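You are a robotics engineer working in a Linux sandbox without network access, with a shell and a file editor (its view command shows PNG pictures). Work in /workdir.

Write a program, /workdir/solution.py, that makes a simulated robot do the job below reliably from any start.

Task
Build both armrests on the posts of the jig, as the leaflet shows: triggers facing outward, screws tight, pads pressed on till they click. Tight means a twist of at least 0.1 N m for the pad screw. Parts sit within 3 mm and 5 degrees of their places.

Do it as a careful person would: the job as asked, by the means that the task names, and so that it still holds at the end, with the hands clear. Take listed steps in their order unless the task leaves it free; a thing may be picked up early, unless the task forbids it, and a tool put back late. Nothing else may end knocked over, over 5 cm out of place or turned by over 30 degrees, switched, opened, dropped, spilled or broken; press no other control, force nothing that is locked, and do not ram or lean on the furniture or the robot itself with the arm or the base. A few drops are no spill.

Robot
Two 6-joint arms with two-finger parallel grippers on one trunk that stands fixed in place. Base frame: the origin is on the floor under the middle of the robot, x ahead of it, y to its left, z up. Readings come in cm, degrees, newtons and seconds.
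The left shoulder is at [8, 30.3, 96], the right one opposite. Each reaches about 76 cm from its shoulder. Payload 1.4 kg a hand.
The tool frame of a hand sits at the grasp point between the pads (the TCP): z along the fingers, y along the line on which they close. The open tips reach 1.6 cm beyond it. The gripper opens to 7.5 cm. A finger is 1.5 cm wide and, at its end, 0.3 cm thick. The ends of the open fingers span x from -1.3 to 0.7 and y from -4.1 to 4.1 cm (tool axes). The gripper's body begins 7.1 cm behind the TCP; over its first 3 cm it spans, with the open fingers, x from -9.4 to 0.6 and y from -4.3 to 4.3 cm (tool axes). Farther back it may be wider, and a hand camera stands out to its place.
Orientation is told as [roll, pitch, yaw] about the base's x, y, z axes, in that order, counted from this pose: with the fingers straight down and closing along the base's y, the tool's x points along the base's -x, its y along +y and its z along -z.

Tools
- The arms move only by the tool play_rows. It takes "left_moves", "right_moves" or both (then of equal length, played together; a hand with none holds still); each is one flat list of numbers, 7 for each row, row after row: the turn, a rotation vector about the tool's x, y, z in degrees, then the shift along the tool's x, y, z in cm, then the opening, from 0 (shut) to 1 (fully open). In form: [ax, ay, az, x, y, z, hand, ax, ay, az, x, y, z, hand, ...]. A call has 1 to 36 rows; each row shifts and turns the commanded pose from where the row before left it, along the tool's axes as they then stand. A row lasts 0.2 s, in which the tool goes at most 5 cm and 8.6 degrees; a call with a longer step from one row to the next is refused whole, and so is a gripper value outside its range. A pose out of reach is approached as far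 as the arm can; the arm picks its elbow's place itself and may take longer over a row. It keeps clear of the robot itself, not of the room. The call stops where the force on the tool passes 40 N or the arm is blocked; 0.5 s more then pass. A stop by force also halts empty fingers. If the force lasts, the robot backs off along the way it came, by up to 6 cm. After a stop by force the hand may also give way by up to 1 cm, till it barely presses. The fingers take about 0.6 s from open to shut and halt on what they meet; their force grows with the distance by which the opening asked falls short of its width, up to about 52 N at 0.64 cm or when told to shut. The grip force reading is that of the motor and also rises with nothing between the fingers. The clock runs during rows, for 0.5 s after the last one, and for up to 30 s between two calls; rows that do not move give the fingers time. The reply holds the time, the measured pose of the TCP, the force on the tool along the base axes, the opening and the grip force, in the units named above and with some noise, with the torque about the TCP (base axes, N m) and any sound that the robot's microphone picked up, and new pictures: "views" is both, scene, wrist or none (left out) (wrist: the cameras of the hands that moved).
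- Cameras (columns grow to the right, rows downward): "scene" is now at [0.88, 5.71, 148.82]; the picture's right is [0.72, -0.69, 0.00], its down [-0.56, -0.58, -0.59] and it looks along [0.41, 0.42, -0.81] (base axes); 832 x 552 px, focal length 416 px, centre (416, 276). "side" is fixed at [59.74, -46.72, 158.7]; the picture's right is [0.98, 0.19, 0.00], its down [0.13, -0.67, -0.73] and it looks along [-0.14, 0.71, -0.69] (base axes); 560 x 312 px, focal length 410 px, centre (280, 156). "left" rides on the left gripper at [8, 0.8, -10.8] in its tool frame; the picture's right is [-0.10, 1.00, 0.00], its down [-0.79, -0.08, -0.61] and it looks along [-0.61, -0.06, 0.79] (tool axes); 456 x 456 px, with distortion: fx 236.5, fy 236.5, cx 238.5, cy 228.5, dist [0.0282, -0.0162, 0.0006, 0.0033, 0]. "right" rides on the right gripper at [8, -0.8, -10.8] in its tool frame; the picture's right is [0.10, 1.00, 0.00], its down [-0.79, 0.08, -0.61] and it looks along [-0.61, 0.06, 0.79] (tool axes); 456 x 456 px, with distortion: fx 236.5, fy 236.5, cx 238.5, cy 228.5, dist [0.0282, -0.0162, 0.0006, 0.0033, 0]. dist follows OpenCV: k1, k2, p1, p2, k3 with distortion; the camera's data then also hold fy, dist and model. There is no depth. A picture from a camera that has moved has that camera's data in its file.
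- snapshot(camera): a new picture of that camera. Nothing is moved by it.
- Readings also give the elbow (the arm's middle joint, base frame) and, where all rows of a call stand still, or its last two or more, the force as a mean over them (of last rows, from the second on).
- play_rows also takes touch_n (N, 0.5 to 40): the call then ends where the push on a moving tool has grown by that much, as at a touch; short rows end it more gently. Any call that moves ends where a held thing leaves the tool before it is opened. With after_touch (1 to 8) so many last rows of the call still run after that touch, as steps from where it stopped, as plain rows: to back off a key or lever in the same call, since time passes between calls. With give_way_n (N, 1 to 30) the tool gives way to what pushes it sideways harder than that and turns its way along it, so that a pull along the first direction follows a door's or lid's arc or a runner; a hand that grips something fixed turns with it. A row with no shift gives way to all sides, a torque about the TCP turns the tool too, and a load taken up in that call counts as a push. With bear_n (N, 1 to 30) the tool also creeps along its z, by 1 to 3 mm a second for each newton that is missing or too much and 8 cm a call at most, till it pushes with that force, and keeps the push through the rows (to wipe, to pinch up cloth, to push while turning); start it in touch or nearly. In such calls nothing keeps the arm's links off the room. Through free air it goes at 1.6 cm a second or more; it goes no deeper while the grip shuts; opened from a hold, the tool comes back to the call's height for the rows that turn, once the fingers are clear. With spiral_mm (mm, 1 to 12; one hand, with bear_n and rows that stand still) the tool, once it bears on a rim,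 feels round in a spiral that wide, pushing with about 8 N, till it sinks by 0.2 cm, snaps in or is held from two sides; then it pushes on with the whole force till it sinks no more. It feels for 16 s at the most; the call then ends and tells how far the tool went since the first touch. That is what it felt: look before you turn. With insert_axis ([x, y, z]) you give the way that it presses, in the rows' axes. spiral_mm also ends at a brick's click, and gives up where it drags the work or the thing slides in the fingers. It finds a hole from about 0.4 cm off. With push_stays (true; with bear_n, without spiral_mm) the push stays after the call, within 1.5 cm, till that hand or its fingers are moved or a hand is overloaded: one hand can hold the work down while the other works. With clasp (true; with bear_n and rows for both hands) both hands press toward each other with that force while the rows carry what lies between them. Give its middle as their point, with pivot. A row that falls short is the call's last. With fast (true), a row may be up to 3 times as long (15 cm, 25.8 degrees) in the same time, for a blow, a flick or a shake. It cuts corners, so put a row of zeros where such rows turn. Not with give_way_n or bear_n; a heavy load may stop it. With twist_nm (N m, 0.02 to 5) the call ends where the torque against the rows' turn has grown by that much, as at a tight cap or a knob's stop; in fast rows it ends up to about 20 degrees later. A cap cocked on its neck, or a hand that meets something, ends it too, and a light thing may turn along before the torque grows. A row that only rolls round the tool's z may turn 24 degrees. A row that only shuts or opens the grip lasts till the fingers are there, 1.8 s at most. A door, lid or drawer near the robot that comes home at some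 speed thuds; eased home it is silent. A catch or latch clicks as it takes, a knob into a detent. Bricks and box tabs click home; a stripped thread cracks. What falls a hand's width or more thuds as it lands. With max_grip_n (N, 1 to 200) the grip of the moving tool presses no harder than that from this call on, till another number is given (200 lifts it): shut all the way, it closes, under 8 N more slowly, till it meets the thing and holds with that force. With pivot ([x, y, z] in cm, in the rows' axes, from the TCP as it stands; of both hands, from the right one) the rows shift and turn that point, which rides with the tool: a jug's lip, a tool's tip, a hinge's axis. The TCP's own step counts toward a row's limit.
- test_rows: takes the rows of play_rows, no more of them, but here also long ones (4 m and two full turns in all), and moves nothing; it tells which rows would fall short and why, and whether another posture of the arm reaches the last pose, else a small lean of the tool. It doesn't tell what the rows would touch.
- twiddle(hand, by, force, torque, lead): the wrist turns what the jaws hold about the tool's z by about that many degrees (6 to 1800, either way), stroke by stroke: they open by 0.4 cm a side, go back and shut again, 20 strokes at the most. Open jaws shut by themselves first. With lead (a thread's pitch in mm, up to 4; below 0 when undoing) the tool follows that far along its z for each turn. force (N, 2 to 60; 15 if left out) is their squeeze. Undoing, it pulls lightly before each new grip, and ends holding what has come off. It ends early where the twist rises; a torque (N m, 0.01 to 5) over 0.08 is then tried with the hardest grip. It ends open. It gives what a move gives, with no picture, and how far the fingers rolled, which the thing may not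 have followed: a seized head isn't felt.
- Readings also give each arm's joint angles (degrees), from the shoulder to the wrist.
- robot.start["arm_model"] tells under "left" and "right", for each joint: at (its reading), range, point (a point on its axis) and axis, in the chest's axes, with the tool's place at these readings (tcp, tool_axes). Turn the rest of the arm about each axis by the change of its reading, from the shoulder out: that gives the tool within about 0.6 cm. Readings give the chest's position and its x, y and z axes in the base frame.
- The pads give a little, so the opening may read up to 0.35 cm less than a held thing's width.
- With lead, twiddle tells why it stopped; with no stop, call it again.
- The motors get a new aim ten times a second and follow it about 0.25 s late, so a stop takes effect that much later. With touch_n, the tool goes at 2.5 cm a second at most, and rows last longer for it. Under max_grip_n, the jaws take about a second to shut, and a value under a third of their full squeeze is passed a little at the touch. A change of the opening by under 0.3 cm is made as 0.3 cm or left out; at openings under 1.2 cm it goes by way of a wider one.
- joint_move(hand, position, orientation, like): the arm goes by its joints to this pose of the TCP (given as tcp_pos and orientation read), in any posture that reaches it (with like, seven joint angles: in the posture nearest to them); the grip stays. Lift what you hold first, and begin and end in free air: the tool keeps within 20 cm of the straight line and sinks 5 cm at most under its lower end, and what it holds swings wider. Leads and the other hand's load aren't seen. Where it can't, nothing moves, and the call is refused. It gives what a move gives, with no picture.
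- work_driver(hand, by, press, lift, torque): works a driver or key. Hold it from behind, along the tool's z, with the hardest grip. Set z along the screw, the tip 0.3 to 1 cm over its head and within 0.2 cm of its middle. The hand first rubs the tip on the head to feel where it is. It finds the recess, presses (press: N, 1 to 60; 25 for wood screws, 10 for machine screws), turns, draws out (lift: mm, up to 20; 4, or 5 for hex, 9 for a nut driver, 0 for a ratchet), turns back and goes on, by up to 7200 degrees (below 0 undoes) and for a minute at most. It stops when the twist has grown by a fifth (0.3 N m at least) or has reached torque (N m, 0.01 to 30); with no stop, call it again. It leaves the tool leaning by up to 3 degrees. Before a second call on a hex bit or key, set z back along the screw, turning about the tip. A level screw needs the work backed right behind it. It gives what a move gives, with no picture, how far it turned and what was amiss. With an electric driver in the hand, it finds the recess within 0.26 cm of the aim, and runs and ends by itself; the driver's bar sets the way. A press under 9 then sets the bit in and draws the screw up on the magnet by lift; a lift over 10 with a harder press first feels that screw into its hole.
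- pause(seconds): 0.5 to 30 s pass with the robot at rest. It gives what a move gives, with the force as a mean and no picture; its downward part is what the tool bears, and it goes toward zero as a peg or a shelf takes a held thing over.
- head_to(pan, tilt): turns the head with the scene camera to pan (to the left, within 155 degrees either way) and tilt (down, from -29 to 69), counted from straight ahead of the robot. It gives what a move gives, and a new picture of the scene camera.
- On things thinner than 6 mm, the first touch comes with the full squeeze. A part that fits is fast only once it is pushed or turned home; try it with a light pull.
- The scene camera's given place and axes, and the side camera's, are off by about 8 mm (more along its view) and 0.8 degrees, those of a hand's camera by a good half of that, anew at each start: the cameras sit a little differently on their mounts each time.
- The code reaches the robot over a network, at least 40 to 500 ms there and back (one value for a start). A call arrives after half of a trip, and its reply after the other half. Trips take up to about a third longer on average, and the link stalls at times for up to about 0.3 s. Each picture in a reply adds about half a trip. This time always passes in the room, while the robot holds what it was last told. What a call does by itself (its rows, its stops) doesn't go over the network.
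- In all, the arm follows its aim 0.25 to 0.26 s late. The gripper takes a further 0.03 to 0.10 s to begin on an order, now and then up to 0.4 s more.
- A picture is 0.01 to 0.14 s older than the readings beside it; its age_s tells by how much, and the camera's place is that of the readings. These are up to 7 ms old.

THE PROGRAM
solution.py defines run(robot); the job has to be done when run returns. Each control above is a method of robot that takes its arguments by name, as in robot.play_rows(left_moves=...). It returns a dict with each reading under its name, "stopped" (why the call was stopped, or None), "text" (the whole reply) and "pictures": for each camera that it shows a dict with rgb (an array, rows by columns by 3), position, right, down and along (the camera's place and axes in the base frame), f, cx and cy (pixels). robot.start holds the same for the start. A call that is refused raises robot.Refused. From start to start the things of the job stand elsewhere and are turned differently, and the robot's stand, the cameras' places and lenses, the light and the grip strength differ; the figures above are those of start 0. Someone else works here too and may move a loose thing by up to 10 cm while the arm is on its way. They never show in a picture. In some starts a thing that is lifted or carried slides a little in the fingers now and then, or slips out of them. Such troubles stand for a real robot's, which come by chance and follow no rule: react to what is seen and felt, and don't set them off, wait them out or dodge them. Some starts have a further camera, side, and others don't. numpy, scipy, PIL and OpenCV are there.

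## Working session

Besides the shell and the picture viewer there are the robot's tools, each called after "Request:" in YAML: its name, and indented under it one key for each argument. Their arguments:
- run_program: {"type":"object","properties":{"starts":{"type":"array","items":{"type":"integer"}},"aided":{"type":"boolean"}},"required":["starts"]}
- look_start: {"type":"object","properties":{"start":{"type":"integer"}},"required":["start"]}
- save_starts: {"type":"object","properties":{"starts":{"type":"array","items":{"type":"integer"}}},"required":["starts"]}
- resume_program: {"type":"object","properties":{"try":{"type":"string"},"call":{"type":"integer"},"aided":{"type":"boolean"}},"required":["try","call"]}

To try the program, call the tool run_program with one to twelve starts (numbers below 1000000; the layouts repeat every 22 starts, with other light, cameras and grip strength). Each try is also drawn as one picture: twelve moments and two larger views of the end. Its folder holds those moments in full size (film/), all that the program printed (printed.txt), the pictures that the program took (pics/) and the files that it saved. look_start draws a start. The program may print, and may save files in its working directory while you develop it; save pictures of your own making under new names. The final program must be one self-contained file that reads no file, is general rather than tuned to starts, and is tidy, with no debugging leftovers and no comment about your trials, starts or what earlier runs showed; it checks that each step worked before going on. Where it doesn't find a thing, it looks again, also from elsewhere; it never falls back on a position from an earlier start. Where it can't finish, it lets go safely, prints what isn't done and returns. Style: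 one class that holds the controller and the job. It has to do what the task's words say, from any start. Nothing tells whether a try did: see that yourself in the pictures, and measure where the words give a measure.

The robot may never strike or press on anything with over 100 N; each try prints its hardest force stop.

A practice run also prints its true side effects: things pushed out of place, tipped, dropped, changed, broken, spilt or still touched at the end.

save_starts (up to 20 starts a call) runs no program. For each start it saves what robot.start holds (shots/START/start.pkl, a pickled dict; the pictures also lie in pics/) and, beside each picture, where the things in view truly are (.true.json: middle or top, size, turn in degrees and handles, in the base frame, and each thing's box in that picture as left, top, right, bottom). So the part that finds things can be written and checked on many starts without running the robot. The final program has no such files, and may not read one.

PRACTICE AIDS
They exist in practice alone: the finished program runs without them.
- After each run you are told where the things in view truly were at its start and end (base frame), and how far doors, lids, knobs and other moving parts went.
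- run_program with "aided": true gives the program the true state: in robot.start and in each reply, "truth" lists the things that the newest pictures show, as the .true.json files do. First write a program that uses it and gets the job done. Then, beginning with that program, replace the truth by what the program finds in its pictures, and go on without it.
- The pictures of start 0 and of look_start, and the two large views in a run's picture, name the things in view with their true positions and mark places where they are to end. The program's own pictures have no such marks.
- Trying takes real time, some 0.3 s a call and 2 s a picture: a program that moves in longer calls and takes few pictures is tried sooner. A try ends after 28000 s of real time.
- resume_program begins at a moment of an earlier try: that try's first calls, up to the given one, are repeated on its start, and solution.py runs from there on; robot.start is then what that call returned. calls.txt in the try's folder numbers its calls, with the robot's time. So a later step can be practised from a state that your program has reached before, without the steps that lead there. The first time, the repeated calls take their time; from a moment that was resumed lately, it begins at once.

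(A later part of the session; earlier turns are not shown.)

```bash
cd /workdir && cat devb.py | head -90; cat sm.py; ls runs | tail -8
```

```text
import pickle,sys,glob,os,traceback,time
SRC=''.join(open(f).read() for f in sorted(glob.glob('/workdir/src/*.py')))
open('/tmp/SRC.py','w').write(SRC)
exec(compile(SRC,'/tmp/SRC.py','exec'))
np.set_printoptions(precision=2,suppress=True,linewidth=220)
KIND={'arm column':'column','height trigger':'trigger','trigger spring':'spring','pad plate':'plate','pad screw':'screw','arm pad':'pad','electric cross screwdriver':'driver'}
def overlay(view,items,others=None,box=None,sc=2,gam=.75):
    rgb=np.clip(view.rgb,0,255)
    if box is None: box=(0,0,rgb.shape[1],rgb.shape[0])
    x0,y0,x1,y1=box
    im=cv2.warpAffine(rgb,np.array([[sc,0,-x0*sc],[0,sc,-y0*sc]],float),(int((x1-x0)*sc),int((y1-y0)*sc)),flags=cv2.INTER_CUBIC)
    im=(255*(np.clip(im[...,::-1],0,255)/255.)**gam).astype(np.uint8).copy()
    for it in items:
        p,n,uv,_=outline_points(view,it,items if others is None else others)
        for u,nn in zip((uv-[x0,y0])*sc,n): cv2.circle(im,tuple(int(x) for x in np.round(u*16)),10,(255,255,0),-1,cv2.LINE_AA,4)
    return im
def around(view,p,half): 
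    u=project(view,np.array(p,float));return (u[0]-half,u[1]-half,u[0]+half,u[1]+half)
def fmt(a):
    if isinstance(a,np.ndarray): return '['+' '.join('%.2f'%x if abs(x)<10 else '%.0f'%x for x in a.ravel())+']'
    return '%.2f'%a if isinstance(a,(float,np.floating)) else str(a)
def readlog(run,only=None):
    L=[]
    with open('runs/%s/log.pkl'%run,'rb') as f:
        while f.peek(1):
            e=pickle.load(f);L+=e if isinstance(e,list) else [e]
    return L
import json
class Halt(Exception): pass
class R0: start={}
class Dev(ArmrestBuilder):
    troubles=0
    def __init__(s,robot,state=None):
        s.log=[('start',{},dict(robot.start),{})];s.marks=[];s.out=open('notes.txt','w',buffering=1);s.t0=time.time()
        if state is None: s.n=0;super().__init__(robot)
        else: vars(s).update(pickle.load(open(state,'rb')));s.sounds=[];s.robot=robot;s.reply=robot.start;s.log*=s.n+1;[vars(a).setdefault('lens',make_view(pickle.load(open('/workdir/shots/14/start.pkl','rb'))['pictures'][a.name],None,[])) for a in s.arms.values()];[vars(a).setdefault('friction',np.ones(6)) for a in s.arms.values()];[vars(p).setdefault('driven',{}) for p in s.posts];vars(s).setdefault('last_seen',np.zeros(3));vars(s).setdefault('mislaid',set());vars(s).setdefault('vain_looks',[]);vars(s).setdefault('unsure',None)
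    def checkpoint(s,tag):
        if s.counted and not os.path.exists('state_inventory.pkl') and tag!='inventory': s.checkpoint('inventory')
        if not os.path.exists('state_setup.pkl') and tag!='setup': s.checkpoint('setup')
        s.when=s.reply['time_s'];s.truths(tag)
        pickle.dump({k:v for k,v in vars(s).items() if k not in('robot','log','marks','out','t0','reply','troubles')},open('state_%s.pkl'%tag,'wb'));s.note('CHECKPOINT',tag,'t=%.0f real=%.0f'%(s.reply['time_s'],time.time()-s.t0))
    def note(s,*a,pictures=()):
        print(s.n,*map(fmt,a),file=s.out);s.troubles+=a[0]=='TROUBLE'
        for k,(v,items) in enumerate(pictures):
            it=[i for i in items if i.kind not in('jig','finger')][-1] if any(i.kind not in('jig','finger') for i in items) else items[0]
            c=apply(world(it),PARTS[it.kind].marks[0] if it.kind in PARTS else [0,0,0]);half=dict(pad=170,plate=130,column=130,driver=90,trigger=70).get(it.kind,48)
            cv2.imwrite('o%03d_%s_%d.jpg'%(s.n,a[0].split()[0],k),overlay(v,items,box=around(v,c,half),sc=230/half,gam=.7),[1,92])
    def call(s,control,**k):
        if s.robot is not R0:
            lim=json.load(open('/workdir/dev.json'))
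            if time.time()-s.t0>lim['real'] or s.troubles>lim['troubles']: raise Halt('dev limit')
        d=super().call(control,**k);s.n+=1
        s.flush()
        s.log.append((control,k,dict(d),{h:dict(q=s.joints(a),aim=a.aim.copy(),read=a.read.copy(),slack=a.slack.copy(),width=a.width,mount=a.mount,held=a.held and a.held.kind,grip=a.grip,base=a.base,offset=a.offset) for h,a in s.arms.items()}))
        if d.get('truth') and d.get('pictures'): s.seen_truth={(t['name'],tuple(t['centre'])):t for t in d['truth'] if t['name'] in KIND}
        extra=[l for l in d['text'].split('\n') if 'sound' in l.lower() or 'click' in l.lower() or 'heard' in l.lower()]
        if d.get('stopped') or extra: s.note('!! stopped',d.get('stopped'),extra)
        return d
    def play(s,arm,aims,**k):
        d=super().play(arm,aims,**k);s.log[-1][3][arm.name]['aim']=arm.aim.copy();return d
    def truths(s,tag):
        T=[t for t in getattr(s,'seen_truth',{}).values()]
        s.note('  truth',' '.join('%s(%.1f %.1f %.1f y%s t%s)'%(KIND[t['name']][:3],*t['centre'],t.get('yaw') and int(t['yaw']),t.get('tilt')) for t in T if t['centre'][2]>79.5 and KIND[t['name']]!='driver' or t.get('tilt',0)>4 and KIND[t['name']]!='screw'))
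    def mark(s,*tag): s.marks.append((len(s.log)-1,*tag))
    def flush(s):
        if hasattr(s.robot,'play_rows'):
            with open('log.pkl','ab') as f:
                for e in s.log: pickle.dump(e,f)
            s.log=[]
    def save(s): s.flush();s.note('END t=%.0f real=%.0f cpu=%.0f'%(s.reply['time_s'],time.time()-s.t0,time.process_time()))
    def tell(s,kind,near,cam='scene'):
        d=s.call('snapshot',camera=cam)
        T=[t for t in d.get('truth',[]) if KIND.get(t['name'])==kind and norm(np.array(t['centre'][:2])-near[:2])<9]
        s.note('TRUTH',kind,[(t['centre'],t.get('yaw'),t.get('tilt'),{k:v for k,v in t.items() if k not in('name','centre','size','yaw','tilt','foot_top_z')}) for t in T]);return T
import sys,glob,re
# compact summary of runs
for d in sorted(sum((glob.glob('runs/%s'%a) or glob.glob('runs/%s_*'%a) for a in sys.argv[1:]),[]),key=lambda d:(d[:8],int(d.split('start')[-1]))):
    out=[];L=open(d+'/notes.txt').read().split('\n');m0=0;dips=0
    for k,l in enumerate(L):
        w=l.split()
        if len(w)<2 or not w[0].isdigit(): continue
        n=w[0]
        if w[1]=='MOVE':
            m0=int(n);dips=0;arm='L' if ' left ' in l else 'R'
            if ' None ' in l: out.append('%s>%s'%(w[2][:2],'~'*(' True ' in l)))
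        elif w[1] in('probed','bit','pad'): dips+=1
        elif w[1]=='INSERTED':
            sh,a,b=[float(x) for x in re.findall(r'-?[\d.]+',l.split(w[2])[1])[:3]]
            odd=sh<(0.5 if w[2]=='screw' else 0.75) or a>dict(screw=.2,pad=.2).get(w[2],.11)
            out.append('%s%s%d/%d%s'%(w[2][:2],arm,dips,int(n)-m0,'(@%s %.2f %.2f %.2f)'%(n,sh,a,b) if odd else ''));dips=0
        elif w[1]=='TIGHT': out.append('T%d'%dips);dips=0
        elif w[1]=='rubbed': out.append('r')
        elif w[1]=='GATHER': out.append('G')
        elif w[1]=='RAKE': out.append('RAKE@'+n)
        elif w[1]=='NARROW': out.append('N@'+n)
        elif w[1]=='tipped': out.append('tip@'+n)
        elif w[1]=='TROUBLE': out.append('\n   !!%s %s\n  '%(n,' '.join(w[2:])[:90]))
        elif w[1]=='!!' and w[3]!='None' : out.append('stop@%s(%s)'%(n,' '.join(w[3:])[15:70]))
        elif w[1]=='!!' and 'click' not in l: out.append('%s@%s'%(w[-1].strip("']"),n))
        elif w[1]=='CHECKPOINT' and w[2]=='inventory': out.append('inv%s'%n)
        elif w[1]=='FAILED': out.append('\n   FAILED@%s %s'%(n,' / '.join(x.strip() for x in L[k+1:] if x.strip() and not x[0].isdigit() and '^' not in x and '~' not in x)[-260:]))
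        elif w[1] in('HALTED','DONE','GAVEUP'): out.append(w[1])
        elif w[1]=='END': out.append('@'+' '.join([n]+w[2:]))
    print(d[5:].replace('_start','_')+':',*out)
079_start81
080_start81
081_start81
082_start81
083_start81
084_start72
085_start72
086_start72
```

```bash
cd /workdir && cat > lint.py <<'E'
"""Unused names in final.py"""
import ast,collections,re,builtins
src=open('/workdir/final.py').read();tree=ast.parse(src)
def funcs(n):
    for c in ast.walk(n):
        if isinstance(c,ast.FunctionDef): yield c
for f in funcs(tree):
    st={};ld=set()
    for n in ast.walk(f):
        if isinstance(n,ast.Name):
            if isinstance(n.ctx,ast.Store): st.setdefault(n.id,n.lineno)
            else: ld.add(n.id)
    if 'locals' in ld: continue
    for a in f.args.args: st.setdefault(a.arg,f.lineno)
    for k,l in st.items():
        if k not in ld and k not in('_','self'): print('unused local',f.name,k,l)
words=collections.Counter(re.findall(r'[A-Za-z_]\w*',src))
for n in ast.walk(tree):
    if isinstance(n,(ast.FunctionDef,ast.ClassDef)) and words[n.name]<2 and n.name!='__init__': print('unused def',n.name)
for n in tree.body:
    if isinstance(n,ast.Assign):
        for t in ast.walk(n):
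            if isinstance(t,ast.Name) and isinstance(t.ctx,ast.Store) and words[t.id]<2: print('unused const',t.id)
    if isinstance(n,(ast.Import,ast.ImportFrom)):
        for a in n.names:
            if words[a.asname or a.name]<2: print('unused import',a.name)
at=collections.Counter();sto=set()
for n in ast.walk(tree):
    if isinstance(n,ast.Attribute):
        if isinstance(n.ctx,ast.Store): sto.add(n.attr)
        else: at[n.attr]+=1
print('attrs never read',[a for a in sto if not at[a]])
print('longest',max(map(len,src.split('\n'))))
E
python3 mk.py && python3 lint.py
```

```text
2671 lines
unused local enter before 2202
attrs never read ['boxes', 'hands']
longest 151
```

```bash
cd /workdir && cat src/d_look.py
```

```text
    # ------------------------------------------------------------ looking

    def robot_bodies(self):
        """Both arms as they stand now; returns the hands by name, and all parts that can hide something."""
        hands, parts = {}, []
        for arm in self.arms.values():
            poses = link_poses(arm, self.joints(arm))
            hand = hands[arm.name] = body('palm', poses[3], sigma=HAND_DOUBT)
            parts += [hand, body('camera', np.eye(4), hand)] + finger_bodies(hand, arm.width)
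            parts += [body(kind, pose) for kind, pose in zip(('upper arm', 'forearm', 'wrist'), poses)]
        return hands, parts

    def views(self, *arms):
        """What the cameras of these hands see now."""
        hands, parts = self.robot_bodies()
        found = []
        for arm in arms:
            picture = self.reply.get('pictures', {}).get(arm.name) or self.call('snapshot', camera=arm.name)['pictures'][arm.name]
            hand = hands[arm.name]
            view = make_view(picture, body('block', arm.mount, hand), [p for p in parts if p.kind != 'camera' or p.parent is not hand])
            view.hand, view.hands, view.arm = hand, hands, arm
            found.append(view)
        return found

    def head_view(self, pan, tilt):
        picture = self.call('head_to', pan=float(pan), tilt=float(tilt))['pictures']['scene']
        return make_view(picture, body('block', picture_pose(picture)), self.robot_bodies()[1])

    def viewpoints(self, arm, target, near, far, gap=2.0, clear=True, count=3000):
        """Joint angles from which the hand's camera looks at a point, and the ways from the point to the camera."""
        random = self.random.uniform
        outward = np.degrees(np.arctan2(target[1] - 30 * arm.side, target[0] - 6))
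        tools = (rot(Z, outward + random(-50, 50, count)) @ rot(Y, random(-85, 30, count)) @ rot(X, random(-45, 45, count))
                 @ FINGERS_DOWN @ rot(Z, random(-110, 110, count)))
        rays = unit(np.c_[random(-0.25, 0.25, count), random(-0.5, -0.3, count), np.ones(count)]) * random(near, far, (count, 1))
        cameras = tools @ arm.mount
        tools[:, :3, 3] = target - cameras[:, :3, 3] - (cameras[:, :3, :3] @ rays[..., None])[..., 0]
        q = inverse(arm, tools)
        q = q[(joint_room(q) > 2) & (q[:, 2] > 34) & (altitude(tools) > self.headroom())]
        eyes = (forward(arm, q) @ arm.mount)[:, :3, 3]
        if clear:
            hands, parts = self.robot_bodies()
            partner = [(part, 0.2) for part in parts if hands[self.other(arm).name] in lineage(part)]
            free = ~hidden(eyes, target, partner + [(thing, -0.05) for thing in self.things if thing.kind not in SHINY])
            q, eyes = q[free], eyes[free]
        q, eyes = q[:450], eyes[:450]
        gaps = [self.clearance(arm, q[k:k + 150], max(arm.width, arm.opening)) for k in range(0, len(q), 150)]
        free = np.concatenate(gaps + [[]]) > gap
        return q[free], eyes[free] - target

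    def go_and_look(self, arm, goal):
        self.travel(arm, goal, hold=3, views='wrist')
        if abs(arm.last_move.goal - self.joints(arm))[:3].max() > 1.2:
            # A late arm may still have been on its way when the picture was taken.
            self.call('pause', seconds=1)
        return self.views(arm)[0]

    def trust(self, arm, hand):
        """Till its next long move, reckon the arm's pose from where a fit has found its hand."""
        arm.base = world(hand) @ inv(hand.pose) @ arm.base

    def astir(self, arm):
        return abs(self.joints(arm) - PARKED).max() > 8

    def park(self, *arms):
        """Swing arms out of the way; where one hems the other in, that one goes first."""
        arms = list(filter(self.astir, arms))
        if arms and self.apart(arms[0], self.joints(arms[0]), self.joints(self.other(arms[0]))) < 8 and not self.route(arms[0], PARKED, 20):
            arms = [self.other(arms[0]), arms[0]]
        for arm in arms:
            self.travel(arm, PARKED)

    # ------------------------------------------------------------ the bench

    def find_jig(self, view):
        """The jig in a picture, starting from its red clamp; None if it isn't there."""
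        best, least = None, 0.6
        for spots in patches(view, (view.colour[..., 0] > 0.7) & (view.colour[..., 1] > -0.2), 40, TABLE + 2.5):
            centre = spots.mean(0)
            _, spread, axes = np.linalg.svd(spots - centre, full_matrices=False)
            length, width = spread[:2] * np.sqrt(12 / len(spots))
            if 5 < length < 12 and 1.5 < width < 4.5 and norm(centre[:2]) < 95:
                ahead = axes[0] * np.sign(axes[0] @ centre)
                jig = body('jig', flat(*centre[:2], np.degrees(np.arctan2(ahead[1], ahead[0]))), sigma=[2, 2, 2, 3, 3, 6])
                seen, share = fit([(view, jig)], [jig], (10, 8, 6, 4, 3, 2, 2), 6)[0]
                if seen > 150 and share > least:
                    best, least = jig, share
        return best

    def set_up(self):
        """Find the jig and the driver, and note what stands round the working area."""
        self.things = [zone(np.eye(4), (10, 100, -100, 100, 0, TABLE + 10))]
        self.park(*self.arms.values())
        pan, tilt = self.robot.start['head pan, tilt']
        for turn in (0, 25, -25, 50, -50):
            view = self.head_view(pan + turn, tilt)
            jig = self.find_jig(view)
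            if jig:
                break
        else:
            raise Trouble('the jig was not found')
        eye, seen = world(view.camera)[:3, 3], world(jig)
        centre = eye + (seen[:3, 3] - eye) * (TABLE - eye[2]) / (seen[2, 3] - eye[2])
        self.jig = body('jig', flat(*centre[:2], yaw_of(seen)))
        self.things += [self.jig, zone(self.jig.pose, *SURROUNDINGS)]
        self.find_leaflet(self.find_driver())
        self.calibrate()
        del self.things[0]
        grid = np.array(list(itertools.product(*(np.arange(*span, 2.0) for span in WORKING_AREA.T), [0.4])))
        cells = apply(self.jig.pose, grid)
        self.cells = cells[(from_shoulder(cells) < 76) & (cells[:, 0] > 17)]
        self.posts = [Record(side=side, parts={}, plan={}, driven={}, tight=set()) for side in (1, -1)]
        for post, kind in itertools.product(self.posts, ('column', 'plate')):
            seat = self.seats(kind, post)[0]
            post.plan[kind] = body(kind, seat.host.pose @ seat.offset)

    def overview(self):
        """The head camera's view of the working area, set true by the jig."""
        self.park(*self.arms.values())
        x, y = self.jig.pose[:2, 3]
        view = self.head_view(np.degrees(np.arctan2(y, x)) + self.random.uniform(-6, 6), 55)
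        view.camera.sigma = 0.8
        fit([(view, self.jig)], self.things, (8, 6, 4, 3, 2, 2), 8)
        accept(view.camera)
        view.camera.sigma = None
        return view

    def find_leaflet(self, view):
        """Keep the arms off the leaflet, which leans back from the line where its white meets the mat."""
        white = (abs(view.colour - [0.17, 0.14, 0.45]) < [0.08, 0.09, 0.4]).all(-1)
        spots = apply(inv(self.jig.pose), np.vstack(patches(view, white, 600, TABLE) + [np.zeros((0, 3))]))
        spots, lines = spots[(abs(spots[:, :2] - [25, 18]) < [19, 30]).all(1)], [(50, 0, 13, 16, 16)]
        for yaw in range(-18, 19) if len(spots) else ():
            ahead, along, _ = (spots @ rot(Z, yaw)[:3, :3]).T
            foot = np.percentile(ahead, 0.5)
            lines.append(((ahead < foot + 1).sum(), yaw, foot, *np.percentile(along[ahead < foot + 2], [1, 99])))
        _, yaw, foot, right, left = max(lines)
        self.note('leaflet', np.array(max(lines)), left - right)
        ends = min(right, left - LEAFLET_WIDTH) - 1.5, max(left, right + LEAFLET_WIDTH) + 1.5
        self.things.append(zone(self.jig.pose @ rot(Z, yaw) @ shift(foot - 0.7) @ rot(Y, 18), (0, 20, *ends, -5, 30)))

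    def find_driver(self):
        """Find the driver in its holder; returns the view that showed it."""
        for _ in range(3):
            view = self.overview()
            for spots in patches(view, (view.colour[..., 1] > 0.55) & (view.colour[..., 0] < 0), 150, TABLE + 17.5):
                if norm(spots.mean(0) - self.jig.pose[:3, 3]) < 45:
                    foot = body('block', flat(*spots.mean(0)[:2], yaw_of(self.jig.pose)), sigma=[2, 2, 0.05, 0.1, 0.1, 2])
                    pair = [body('driver', DRIVER_STOWED, foot), body('holder', np.eye(4), foot)]
                    if fit([(view, item) for item in pair], pair, (8, 6, 4, 3, 2, 2), 5)[:, 1].min() > 0.6:
                        self.driver, self.holder = (body(item.kind, world(item)) for item in pair)
                        self.things += [self.driver, self.holder]
                        return view
        raise Trouble('the electric driver was not found')

    # ------------------------------------------------------------ calibration

    def calibrate(self):
        """Learn where the arms and their cameras truly are, from pictures of the jig and of the fingers."""
        records, guess = [], np.zeros(len(CALIBRATION_DOUBT))
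        for arm in self.arms.values():
            self.park(self.other(arm))
            options, rays = self.viewpoints(arm, apply(self.jig.pose, [-3, 0, 3]), 22, 40, 3)
            rays, novelty, taken, fingers = unit(rays), 0, 0, []
            for opening in (7.5, 6, 4.5, 3.2) * 4:
                k = np.argmax((novelty if taken else rays[:, 2]) - 0.0015 * norm(options - self.joints(arm)))
                change = np.minimum(norm(rays - rays[k]), 0.6) + 0.003 * np.minimum(norm(options - options[k]), 100)
                novelty = np.minimum(novelty, change) if taken else change
                arm.opening = opening
                view = self.go_and_look(arm, inverse(arm, forward(Record(side=arm.side, base=arm.base), options[k])))
                if len(fingers) < 4:
                    fingers.append((view, arm.width))
                    self.place_camera(arm, fingers)
                jig = self.sight_jig(view)
                if jig:
                    records.append(Record(arm=arm, read=arm.read, slack=arm.slack / arm.backlash.clip(1e-6), seen=inv(world(view.camera)) @ world(jig),
                                          weight=np.linalg.cholesky(np.linalg.inv(jig.covariance + np.diag(VIEW_NOISE) ** 2)).T))
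                    guess = self.solve_calibration(records, guess)
                    taken += 1
                else:
                    rays[k, 2] = -9
                if taken == 10:
                    break
            if taken < 5:
                raise Trouble('the %s camera could not be calibrated' % arm.name)

    def place_camera(self, arm, pictures):
        """Find where a hand's camera sits from pictures of its fingers, given as (view, opening)."""
        results = []
        for x, y in sorted(itertools.product((0, -0.6, 0.6), repeat=2), key=norm):
            camera = body('block', arm.given_mount @ shift(x, y), sigma=[0.4, 0.4, 0.7, 0.3, 0.3, 0.3])
            views = [Record(**{**vars(view), 'camera': camera, 'robot_parts': finger_bodies(None, width)}) for view, width in pictures]
            share = fit([(view, finger) for view in views for finger in view.robot_parts[:2]], [], (6, 4, 3, 2, 2), 6)[:, 1].mean()
            results.append((share, world(camera)))
            if share > 0.9:
                break
        arm.given_mount = max(results, key=first)[1]
        self.note('camera', len(results), max(results, key=first)[0], arm.given_mount[:3, 3])

    def sight_jig(self, view):
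        """The jig as a hand's camera sees it, though the camera's pose be some degrees off; None if it can't be made out."""
        clamp, nudge = apply(self.jig.pose, [0, 0, 2.3]), np.zeros(3)
        red = patches(view, (view.colour[..., 0] > 0.7) & (view.colour[..., 1] > -0.2), 150, clamp[2])
        red = [spots for spots in red if norm(spots.mean(0) - clamp) < 7]
        if red:
            nudge = np.vstack(red).mean(0) - clamp
        for offset, turn, slide in ((0, 0, 8), (1, 0, 10), (1, 4, 10), (1, -4, 10), (1, 0, 20), (1, 8, 14), (1, -8, 14)):
            jig = body('jig', shift(*offset * nudge) @ self.jig.pose @ rot(Z, turn), sigma=[2, 2, 2, 4, 4, 4])
            seen, share = fit([(view, jig)], [jig], (10, 8, 6, 4, 3, 2, 2), slide)[0]
            if seen > 150 and share > 0.72:
                return jig
        return None

    def solve_calibration(self, records, guess):
        """Fit joint offsets, shoulders and camera mounts so that all sightings put the jig in one place."""
        def models(x):
            away = self.jig.pose @ inv(self.jig.pose @ flat(*x[:3], 0))
            for arm, p in zip(self.arms.values(), x[3:].reshape(2, -1)):
                yield arm, Record(side=arm.side, offset=p[:6], base=away @ arm.nominal.base @ from_step(SHOULDER_SAG + p[6:12]),
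                                  mount=arm.given_mount @ from_step(p[12:18]), backlash=BACKLASH + [p[18], 0, 0, 0, 0, 0])

        def misses(x):
            found = [x / CALIBRATION_DOUBT]
            for arm, model in models(x):
                own = [(r.read + model.offset + r.slack * model.backlash, r.seen, r.weight) for r in records if r.arm is arm]
                if own:
                    q, seen, weights = map(np.array, zip(*own))
                    found.append((weights @ to_step(inv(self.jig.pose) @ forward(model, q) @ model.mount @ seen)[..., None]).ravel())
            return np.concatenate(found)

        best = least_squares(misses, guess, loss='soft_l1', f_scale=2, x_scale=CALIBRATION_DOUBT, max_nfev=15).x
        for arm, model in models(best):
            vars(arm).update(vars(model), usual_base=model.base, backlash=abs(model.backlash))
        return best

    # ------------------------------------------------------------ loose parts

    def loose(self, kind):
        return [thing for thing in self.things if thing.kind == kind and thing.loose]

    def forget(self, thing):
        self.things = [other for other in self.things if other is not thing]
        if thing.sure:
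            self.last_seen, self.counted = thing.pose[:3, 3], False
            self.mislaid.add(thing.kind)

    def candidates(self, view, kind, known, centre, reach):
        """The parts of a kind that a view shows round a place: for each its score, its pose and whether it is beyond doubt."""
        eye, found = world(view.camera)[:3, 3], []
        fixtures = self.obstacles([thing for thing in self.things if thing.kind != 'block'])
        for rests in [RESTS[kind]] + [[rest] for rest in FALLEN.get(kind, []) if kind in self.mislaid]:
            fallen = rests is not RESTS[kind]
            for score, pose in detect(view, kind, known, centre, reach, 4 + 4 * (kind in SHINY), rests):
                place = apply(inv(self.jig.pose), pose[:3, 3])[:2]
                barred = pose[0, 3] < 17.5 and abs(pose[1, 3]) < 45 or box_gap(np.r_[pose[:2, 3], TABLE + 0.2, 0][None], *fixtures) < -0.5
                plain, share = bool(kind not in SHINY or norm(pose[:3, 3] - eye) < 32), 0
                good = score > (0.25 if plain or kind == 'spring' else 0.15) and not barred and (place == place.clip(*WORKING_AREA)).all()
                if good and plain:
                    pose, share = recognise(view, kind, pose, known)
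                    least = (0.45, 1.03) if fallen and kind in SHINY else (0.68, 1.12) if fallen else (0.55, 1.12)
                    good = share > least[0] and score + share > least[1]
                if good:
                    sure = plain and score > 0.5 * (kind in ('plate', 'pad', 'trigger'))
                    found.append(Record(merit=score + share - 0.05 * fallen, score=score, kind=kind, pose=pose, sure=sure))
        found.sort(key=lambda part: -part.merit)
        return [part for k, part in enumerate(found) if not any(same_place(part, better) for better in found[:k])]

    def take_stock(self, view, centre, reach):
        """Bring the list of loose parts up to date with what a view shows round a place; notes which of them it shows for sure."""
        view.hand.sigma, view.shown = None, []
        eye = world(view.camera)[:3, 3]
        earlier = [thing for thing in self.things if thing.loose and norm(thing.pose[:2, 3] - centre[:2]) < reach]
        known = [thing for thing in self.things if thing not in earlier]
        for kind in LOOKS:
            for part in self.candidates(view, kind, known, centre, reach):
                distance = norm(part.pose[:3, 3] - eye)
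                twin = min((t for t in earlier if t.kind == kind), key=lambda t: norm(top_of(t) - top_of(part)), default=None)
                if twin is None or not same_place(twin, part, 1.8):
                    twin = body(kind, part.pose)
                    twin.loose, twin.distance = True, np.inf
                    self.things.append(twin)
                else:
                    earlier.remove(twin)
                if distance < max(twin.distance, PARTS[kind].distance + 6):
                    twin.pose, twin.distance, twin.score = part.pose, distance, part.score
                twin.sure |= part.sure
                known.append(twin)
                view.shown += [twin] * part.sure
        for thing in earlier:
            middle = apply(thing.pose, [PARTS[thing.kind].middle])
            if in_view(view, middle, known)[0] and norm(middle[0] - eye) < (max(thing.distance + 10, 32) if thing.kind in SHINY else 150):
                if not thing.sure or likeness(view.colour[silhouettes(view, [thing], 0) > 0], thing.kind).mean() < 0.2:
                    self.forget(thing)
        for plate, small in itertools.product(self.loose('plate'), self.loose('screw') + self.loose('spring')):
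            if plate.sure and (abs(apply(inv(plate.pose), top_of(small))[:2]) < FOOTPRINTS['plate'][:2]).all():
                self.forget(small)
        view.shown, view.hand.sigma = [thing for thing in view.shown if thing in self.things], HAND_DOUBT
        self.note('stock', centre[:2], [(t.kind[:3], *t.pose[:2, 3].round().astype(int).tolist(), round(t.score, 2)) for t in known if t.loose and (t in view.shown or reach > 20)])

    def survey(self):
        """Take stock of the whole working area with the head camera."""
        view = self.overview()
        view.hand = Record()
        self.take_stock(view, apply(self.jig.pose, [-5, 0, 0]), 60)
        self.unseen = np.where(in_view(view, self.cells, self.things), 0.1, 1.0) + (norm((self.cells - self.last_seen)[:, :2]) < 13)

    def look_down(self, place, distance, steep=0.93):
        """A hand's view of a place from about a distance above; None if there is no way to one."""
        distance = max(distance, self.headroom() + 14)
        for extra in (0, 7, 15):
            options = []
            for arm in self.arms.values():
                if not arm.held:
                    q, rays = self.viewpoints(arm, place, distance - 3 + extra, distance + 3 + extra)
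                    merits = np.minimum(unit(rays)[:, 2], steep) + 0.1 * np.sign(place[1]) * arm.side - 0.0007 * norm(q - self.joints(arm))
                    for spot in disc(*place, 1.2)[::4]:
                        covered = hidden(place + rays, spot, [(thing, 0) for thing in self.things if not thing.loose])
                        merits -= 0.12 * covered * (not covered.all())
                    for spot, ray in self.vain_looks:
                        merits -= 0.3 * (norm(spot - place) < 4) * np.maximum(1 - 2 * norm(unit(rays) - ray), 0)
                    options += [(merit + self.random.uniform(0, 0.05), arm, goal) for merit, goal in zip(merits, q)]
            if options and (max(options, key=first)[0] > 0.5 or extra == 15):
                _, arm, goal = max(options, key=first)
                self.park(self.other(arm))
                arm.opening = FULL_OPENING
                return self.go_and_look(arm, goal)
        return None

    def look_elsewhere(self, view, place):
        """Let later looks at a place come from other sides than this view."""
        self.vain_looks.append((place, unit(world(view.camera)[:3, 3] - place)))

    def align(self, view):
        """Set a hand's view true by the jig and what is mounted on it; returns the share of each one's outline that is seen."""
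        fixed = [thing for thing in self.things if not thing.loose and thing.kind in ('jig', 'column', 'trigger', 'plate')]
        return dict(zip(fixed, fit([(view, thing) for thing in fixed], self.things, (5, 4, 3, 2, 2), 6)[:, 1]))

    def examine(self, place, distance):
        """Look down on a place from close by, and take stock there; returns the view, if there is a way to one."""
        self.unseen[norm(self.cells - place) < 10] *= 0.5
        view = self.look_down(place, distance)
        if view:
            self.take_stock(view, place, 13)
            near = (norm(self.cells - place) < 12) & (norm(self.cells - world(view.camera)[:3, 3]) < 31)
            self.unseen[near & in_view(view, self.cells, self.things)] *= 0.05
        return view

    def look_at(self, thing):
        """See a loose thing anew from close by; returns the view and the thing, which is None if it is not there."""
        place = top_of(thing)
        for _ in range(1 + (thing.sure or thing.score > 0.4)):
            view = self.examine(place, PARTS[thing.kind].distance)
            seen = [other for other in view.shown if other.kind == thing.kind] if view else []
            if seen or not view:
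                break
            self.look_elsewhere(view, place)
        if thing not in seen:
            self.forget(thing)
        return view, min(seen, key=lambda other: norm(other.pose[:3, 3] - place), default=None)

    def locate(self, kind, count, sweep=True):
        """Look about till so many loose parts of a kind are known for sure; returns whether they are."""
        while sum(thing.sure for thing in self.loose(kind)) < count:
            guesses = [thing for thing in self.loose(kind) if not thing.sure]
            free = box_gap(np.c_[self.cells, np.zeros(len(self.cells))][:, None], *self.obstacles()) > 0.2
            hopes = (norm(self.cells[:, None] - self.cells) < 9) @ (self.unseen * free)
            if guesses:
                self.look_at(max(guesses, key=lambda thing: thing.score))
            elif sweep and hopes.max() > 1.2:
                self.examine(self.cells[(hopes * free).argmax()], 20)
            else:
                return False
        return True
```

```bash
cd /workdir && python3 - <<'E'
from ed import *
sub('f_job.py',"                before = self.miss(arm, seat)\n","")
sub('f_job.py',"self.note('rubbed', before, np.array","self.note('rubbed', np.array")
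sub('d_look.py',"view.hand, view.hands, view.arm = hand, hands, arm","view.hand, view.arm = hand, arm")
E
grep -n "\.hands" src/*.py devb.py; python3 mk.py && python3 lint.py && cp final.py solution.py && grep -n "note\|checkpoint" solution.py | head
```

```text
2670 lines
attrs never read ['boxes']
longest 151
1508:        """Find the jig and the driver, and note what stands round the working area."""
1684:        """Bring the list of loose parts up to date with what a view shows round a place; notes which of them it shows for sure."""
```

Request:
run_program:
  starts: [101,102]

```text
start 101: the program ran to its end; ended at 2190 s after 818 calls; force stops 0; side effects: none; picture: runs/087_start101/film.png
truly, at the start (base frame, cm): arm column middle [32.8, 16.0, 78.2], turned -30.0 degrees; height trigger middle [45.2, 38.1, 74.8], turned -15.0 degrees; trigger spring middle [53.3, 23.8, 74.9], turned -158.0 degrees; pad plate middle [42.1, 26.2, 74.5], turned -80.0 degrees; arm column middle [54.3, -9.3, 78.2], turned 112.0 degrees; height trigger middle [40.7, -6.6, 74.8], turned -25.0 degrees; trigger spring middle [45.8, -11.3, 74.9], turned -42.0 degrees; pad plate middle [53.6, -18.7, 74.5], turned -85.0 degrees; pad screw middle [34.0, -5.8, 74.4], turned 55.0 degrees; arm pad middle [54.3, 48.9, 75.4], turned 174.0 degrees; pad screw middle [36.7, 25.9, 74.7], turned -101.0 degrees; pad screw middle [47.4, 6.3, 74.4], turned 83.0 degrees; arm pad middle [48.7, -28.5, 75.4], turned -96.0 degrees; edge strip middle [54.1, -39.0, 74.4], turned -90.0 degrees; back slat middle [55.6, -44.0, 75.4], turned 0.0 degrees; back slat middle [55.6, -49.0, 75.4], turned 0.0 degrees
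truly, at the end (base frame, cm): arm column middle [55.6, 13.9, 81.7], turned 90.0 degrees; height trigger middle [55.6, -1.4, 85.1], turned -90.0 degrees; pad plate middle [55.7, 14.1, 86.4], turned -91.0 degrees; arm column middle [55.6, -0.1, 81.7], turned -90.0 degrees; height trigger middle [55.7, 15.3, 85.1], turned 90.0 degrees; trigger spring middle [55.6, -0.1, 85.8], turned -56.0 degrees; pad plate middle [55.6, -0.1, 86.4], turned -91.0 degrees; arm pad middle [55.7, 14.1, 87.3], turned 89.0 degrees; arm pad middle [55.6, -0.2, 87.3], turned -91.0 degrees
truly, parts that move: way bar (green end pushed in: it drives in; red: o slides from -5 (shut) to 5 (open) mm: 5 at the start, 5 to 5 on the way, 5 at the end; electric cross screwdriver shaft turns from 0 (shut) to 360 (open) degrees: 0 at the start, -9549.4 to 0 on the way, -9549.4 at the end
Both armrests are built.

start 102: the program ran to its end; ended at 2241 s after 865 calls; force stops 0; side effects: none; picture: runs/087_start102/film.png
truly, at the start (base frame, cm): arm column middle [54.2, 31.7, 78.2], turned -125.0 degrees; height trigger middle [42.3, 20.0, 74.8], turned -30.0 degrees; trigger spring middle [31.6, 13.2, 74.9], turned 105.0 degrees; pad plate middle [57.7, 21.4, 74.5], turned -102.0 degrees; arm column middle [57.4, -16.2, 78.2], turned 69.0 degrees; height trigger middle [43.8, -16.8, 74.8], turned 89.0 degrees; trigger spring middle [41.7, -26.1, 74.9], turned -49.0 degrees; pad plate middle [54.7, -25.4, 74.5], turned -86.0 degrees; pad screw middle [66.5, 13.4, 74.4], turned -91.0 degrees; pad screw middle [43.6, 14.0, 74.4], turned 78.0 degrees; arm pad middle [55.8, 49.9, 75.4], turned -115.0 degrees; pad screw middle [53.2, -26.9, 75.1], turned 69.0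 degrees; pad screw middle [38.6, -12.0, 74.4], turned -152.0 degrees; arm pad middle [40.0, -36.8, 75.4], turned 82.0 degrees; edge strip middle [54.1, -44.0, 74.4], turned -90.0 degrees; back slat middle [55.6, -49.0, 75.4], turned 0.0 degrees
truly, at the end (base frame, cm): arm column middle [55.6, -5.0, 81.7], turned -90.0 degrees; height trigger middle [55.6, -6.3, 85.1], turned -91.0 degrees; pad plate middle [55.6, 8.8, 86.4], turned -90.0 degrees; arm column middle [55.6, 8.9, 81.7], turned 90.0 degrees; height trigger middle [55.6, 10.3, 85.1], turned 90.0 degrees; trigger spring middle [55.6, -5.0, 85.8], turned -14.0 degrees; pad plate middle [55.5, -5.0, 86.4], turned -90.0 degrees; arm pad middle [55.6, 8.8, 87.3], turned -90.0 degrees; arm pad middle [55.5, -5.0, 87.3], turned 90.0 degrees
truly, parts that move: way bar (green end pushed in: it drives in; red: o slides from -5 (shut) to 5 (open) mm: 5 at the start, 5 to 5 on the way, 5 at the end; electric cross screwdriver shaft turns from 0 (shut) to 360 (open) degrees: 0 at the start, 0 to 0 on the way, 0 at the end
Both armrests are built.
```

```bash
cd /workdir; ls runs/087_start102 runs/087_start102/film; cat runs/087_start102/printed.txt; grep -n -i "click\|heard\|snap " runs/087_start102/calls.txt | head; sed -n 600,612p runs/087_start102/calls.txt | cut -c1-200; grep -c pause runs/087_start10[12]/calls.txt
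```

```text
runs/087_start102:
calls.txt
film
film.png
pics
printed.txt
solution.py

runs/087_start102/film:
00_0s.png
01_51s.png
02_116s.png
03_202s.png
04_343s.png
05_549s.png
06_847s.png
07_989s.png
08_1234s.png
09_1520s.png
10_1873s.png
11_2241s.png
Both armrests are built.
600 1643.9 s play_rows
601 1644.1 s snapshot
602 1644.4 s snapshot
603 1651.7 s play_rows
604 1651.8 s snapshot
605 1652.1 s snapshot
606 1659.3 s play_rows
607 1662.0 s play_rows
608 1663.4 s play_rows
609 1665.9 s play_rows
610 1673.7 s play_rows
611 1679.6 s play_rows
612 1687.7 s play_rows
runs/087_start101/calls.txt:21
runs/087_start102/calls.txt:25
```

View /workdir/runs/087_start102/film.png

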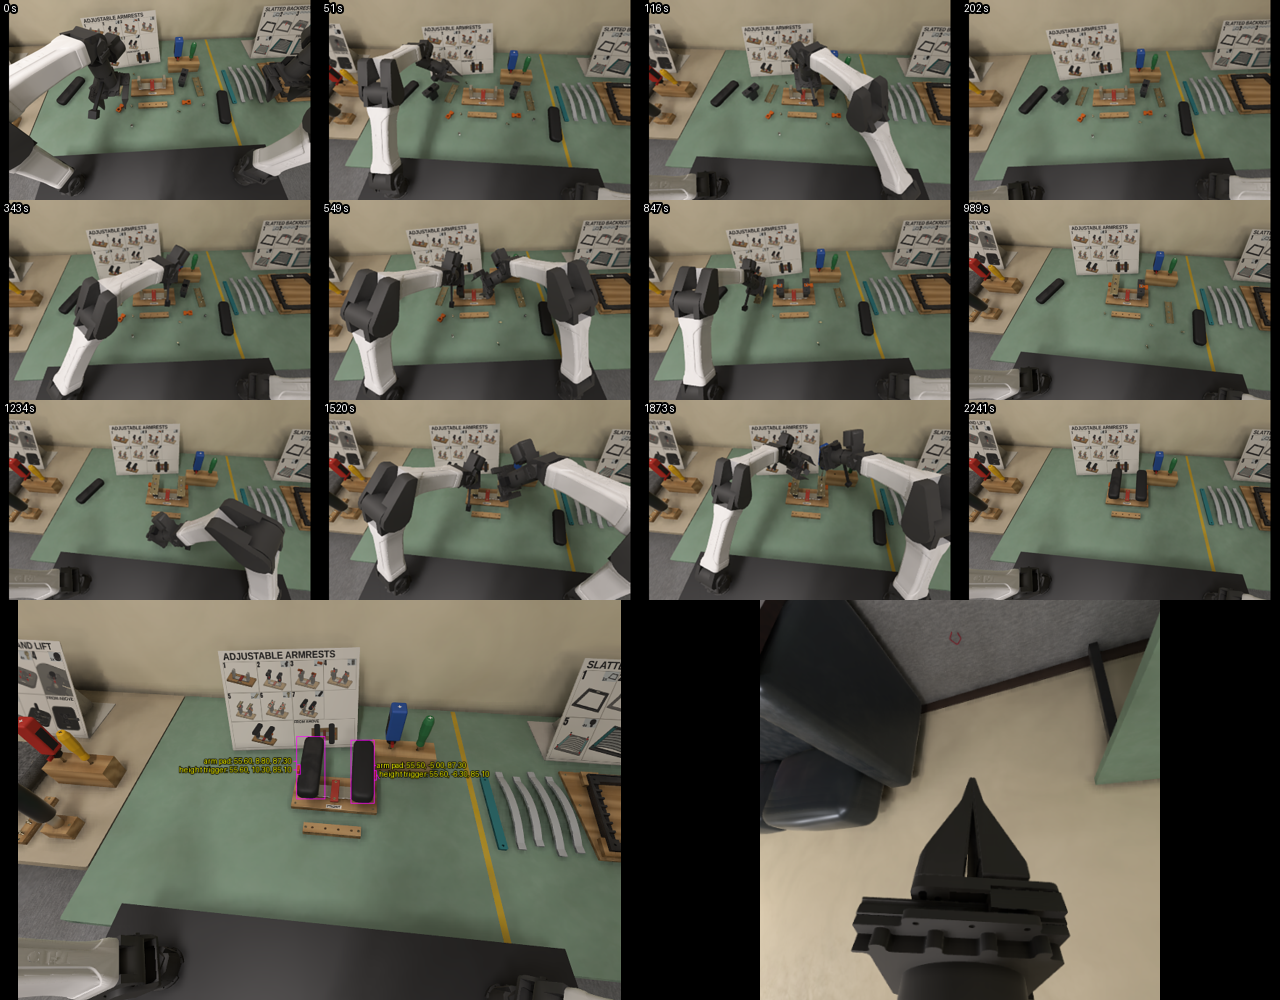

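```bash
cd /workdir && ls runs/087_start102/pics | wc -l; ls runs/087_start102/pics | tail -30 | tr '\n' ' '; grep -n pause runs/087_start102/calls.txt | tr '\n' ' '; cat mo.py
```

```text
544
836_left.json 836_left.png 845_left.json 845_left.png 846_right.json 846_right.png 857_left.json 857_left.png 858_right.json 858_right.png 862_left.json 862_left.png 863_right.json 863_right.png 882_right.json 882_right.png 883_right.json 883_right.png 891_right.json 891_right.png 892_left.json 892_left.png 904_right.json 904_right.png 905_left.json 905_left.png 908_right.json 908_right.png 909_left.json 909_left.png 15:15 62.4 s pause 26:26 108.5 s pause 30:30 118.2 s pause 42:42 179.5 s pause 50:50 225.4 s pause 154:154 514.0 s pause 280:280 823.5 s pause 416:416 1207.7 s pause 643:643 1760.3 s pause 645:645 1763.8 s pause 647:647 1767.4 s pause 672:672 1807.3 s pause 674:674 1810.9 s pause 676:676 1814.4 s pause 678:678 1817.9 s pause 680:680 1821.5 s pause 703:703 1857.9 s pause 705:705 1861.4 s pause 707:707 1865.0 s pause 709:709 1868.5 s pause 732:732 1918.4 s pause 734:734 1921.9 s pause 736:736 1925.4 s pause 738:738 1929.0 s pause 773:773 2010.8 s pause import sys,glob,cv2
from vis0 import tile
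# mo.py cols size run:call ...
F=[f for a in sys.argv[3:] for f in sorted(glob.glob('runs/%s/o%03d_*.jpg'%(a.split(':')[0].replace('_','_start'),int(a.split(':')[1]))))]
tile([cv2.resize(cv2.imread(f),(int(sys.argv[2]),)*2,interpolation=cv2.INTER_AREA) for f in F],int(sys.argv[1]),labels=[f.split('/')[1][9:]+' '+f.split('/')[-1][1:-4] for f in F])
import shutil;shutil.copy('v/a.png','v/b.png')
```

```bash
cd /workdir && ls runs/087_start102/pics/*.png | tail -62 | xargs -n1 basename | tr '\n' ' '; python3 - <<'E'
import glob,cv2
from vis0 import tile
F=sorted(glob.glob('runs/087_start102/pics/*.png'))
F=[f for f in F if 'scene' not in f]
pick=[f for f in F if int(f.split('/')[-1][:3])>775][:16]
tile([cv2.resize(cv2.imread(f)[60:360,80:380],(300,300)) for f in pick],4,labels=[f.split('/')[-1] for f in pick])
E
```

```text
662_right.png 668_left.png 672_right.png 687_right.png 688_left.png 694_right.png 695_left.png 697_right.png 698_left.png 708_right.png 709_left.png 714_right.png 715_left.png 719_right.png 720_left.png 722_right.png 723_left.png 727_right.png 728_left.png 742_right.png 743_left.png 747_right.png 748_left.png 751_right.png 752_left.png 754_right.png 755_left.png 758_right.png 759_left.png 771_right.png 772_left.png 780_right.png 781_left.png 785_right.png 786_left.png 788_right.png 789_left.png 801_right.png 802_left.png 806_right.png 807_left.png 813_right.png 814_left.png 817_right.png 818_left.png 833_left.png 835_left.png 836_left.png 845_left.png 846_right.png 857_left.png 858_right.png 862_left.png 863_right.png 882_right.png 883_right.png 891_right.png 892_left.png 904_right.png 905_left.png 908_right.png 909_left.png 
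```

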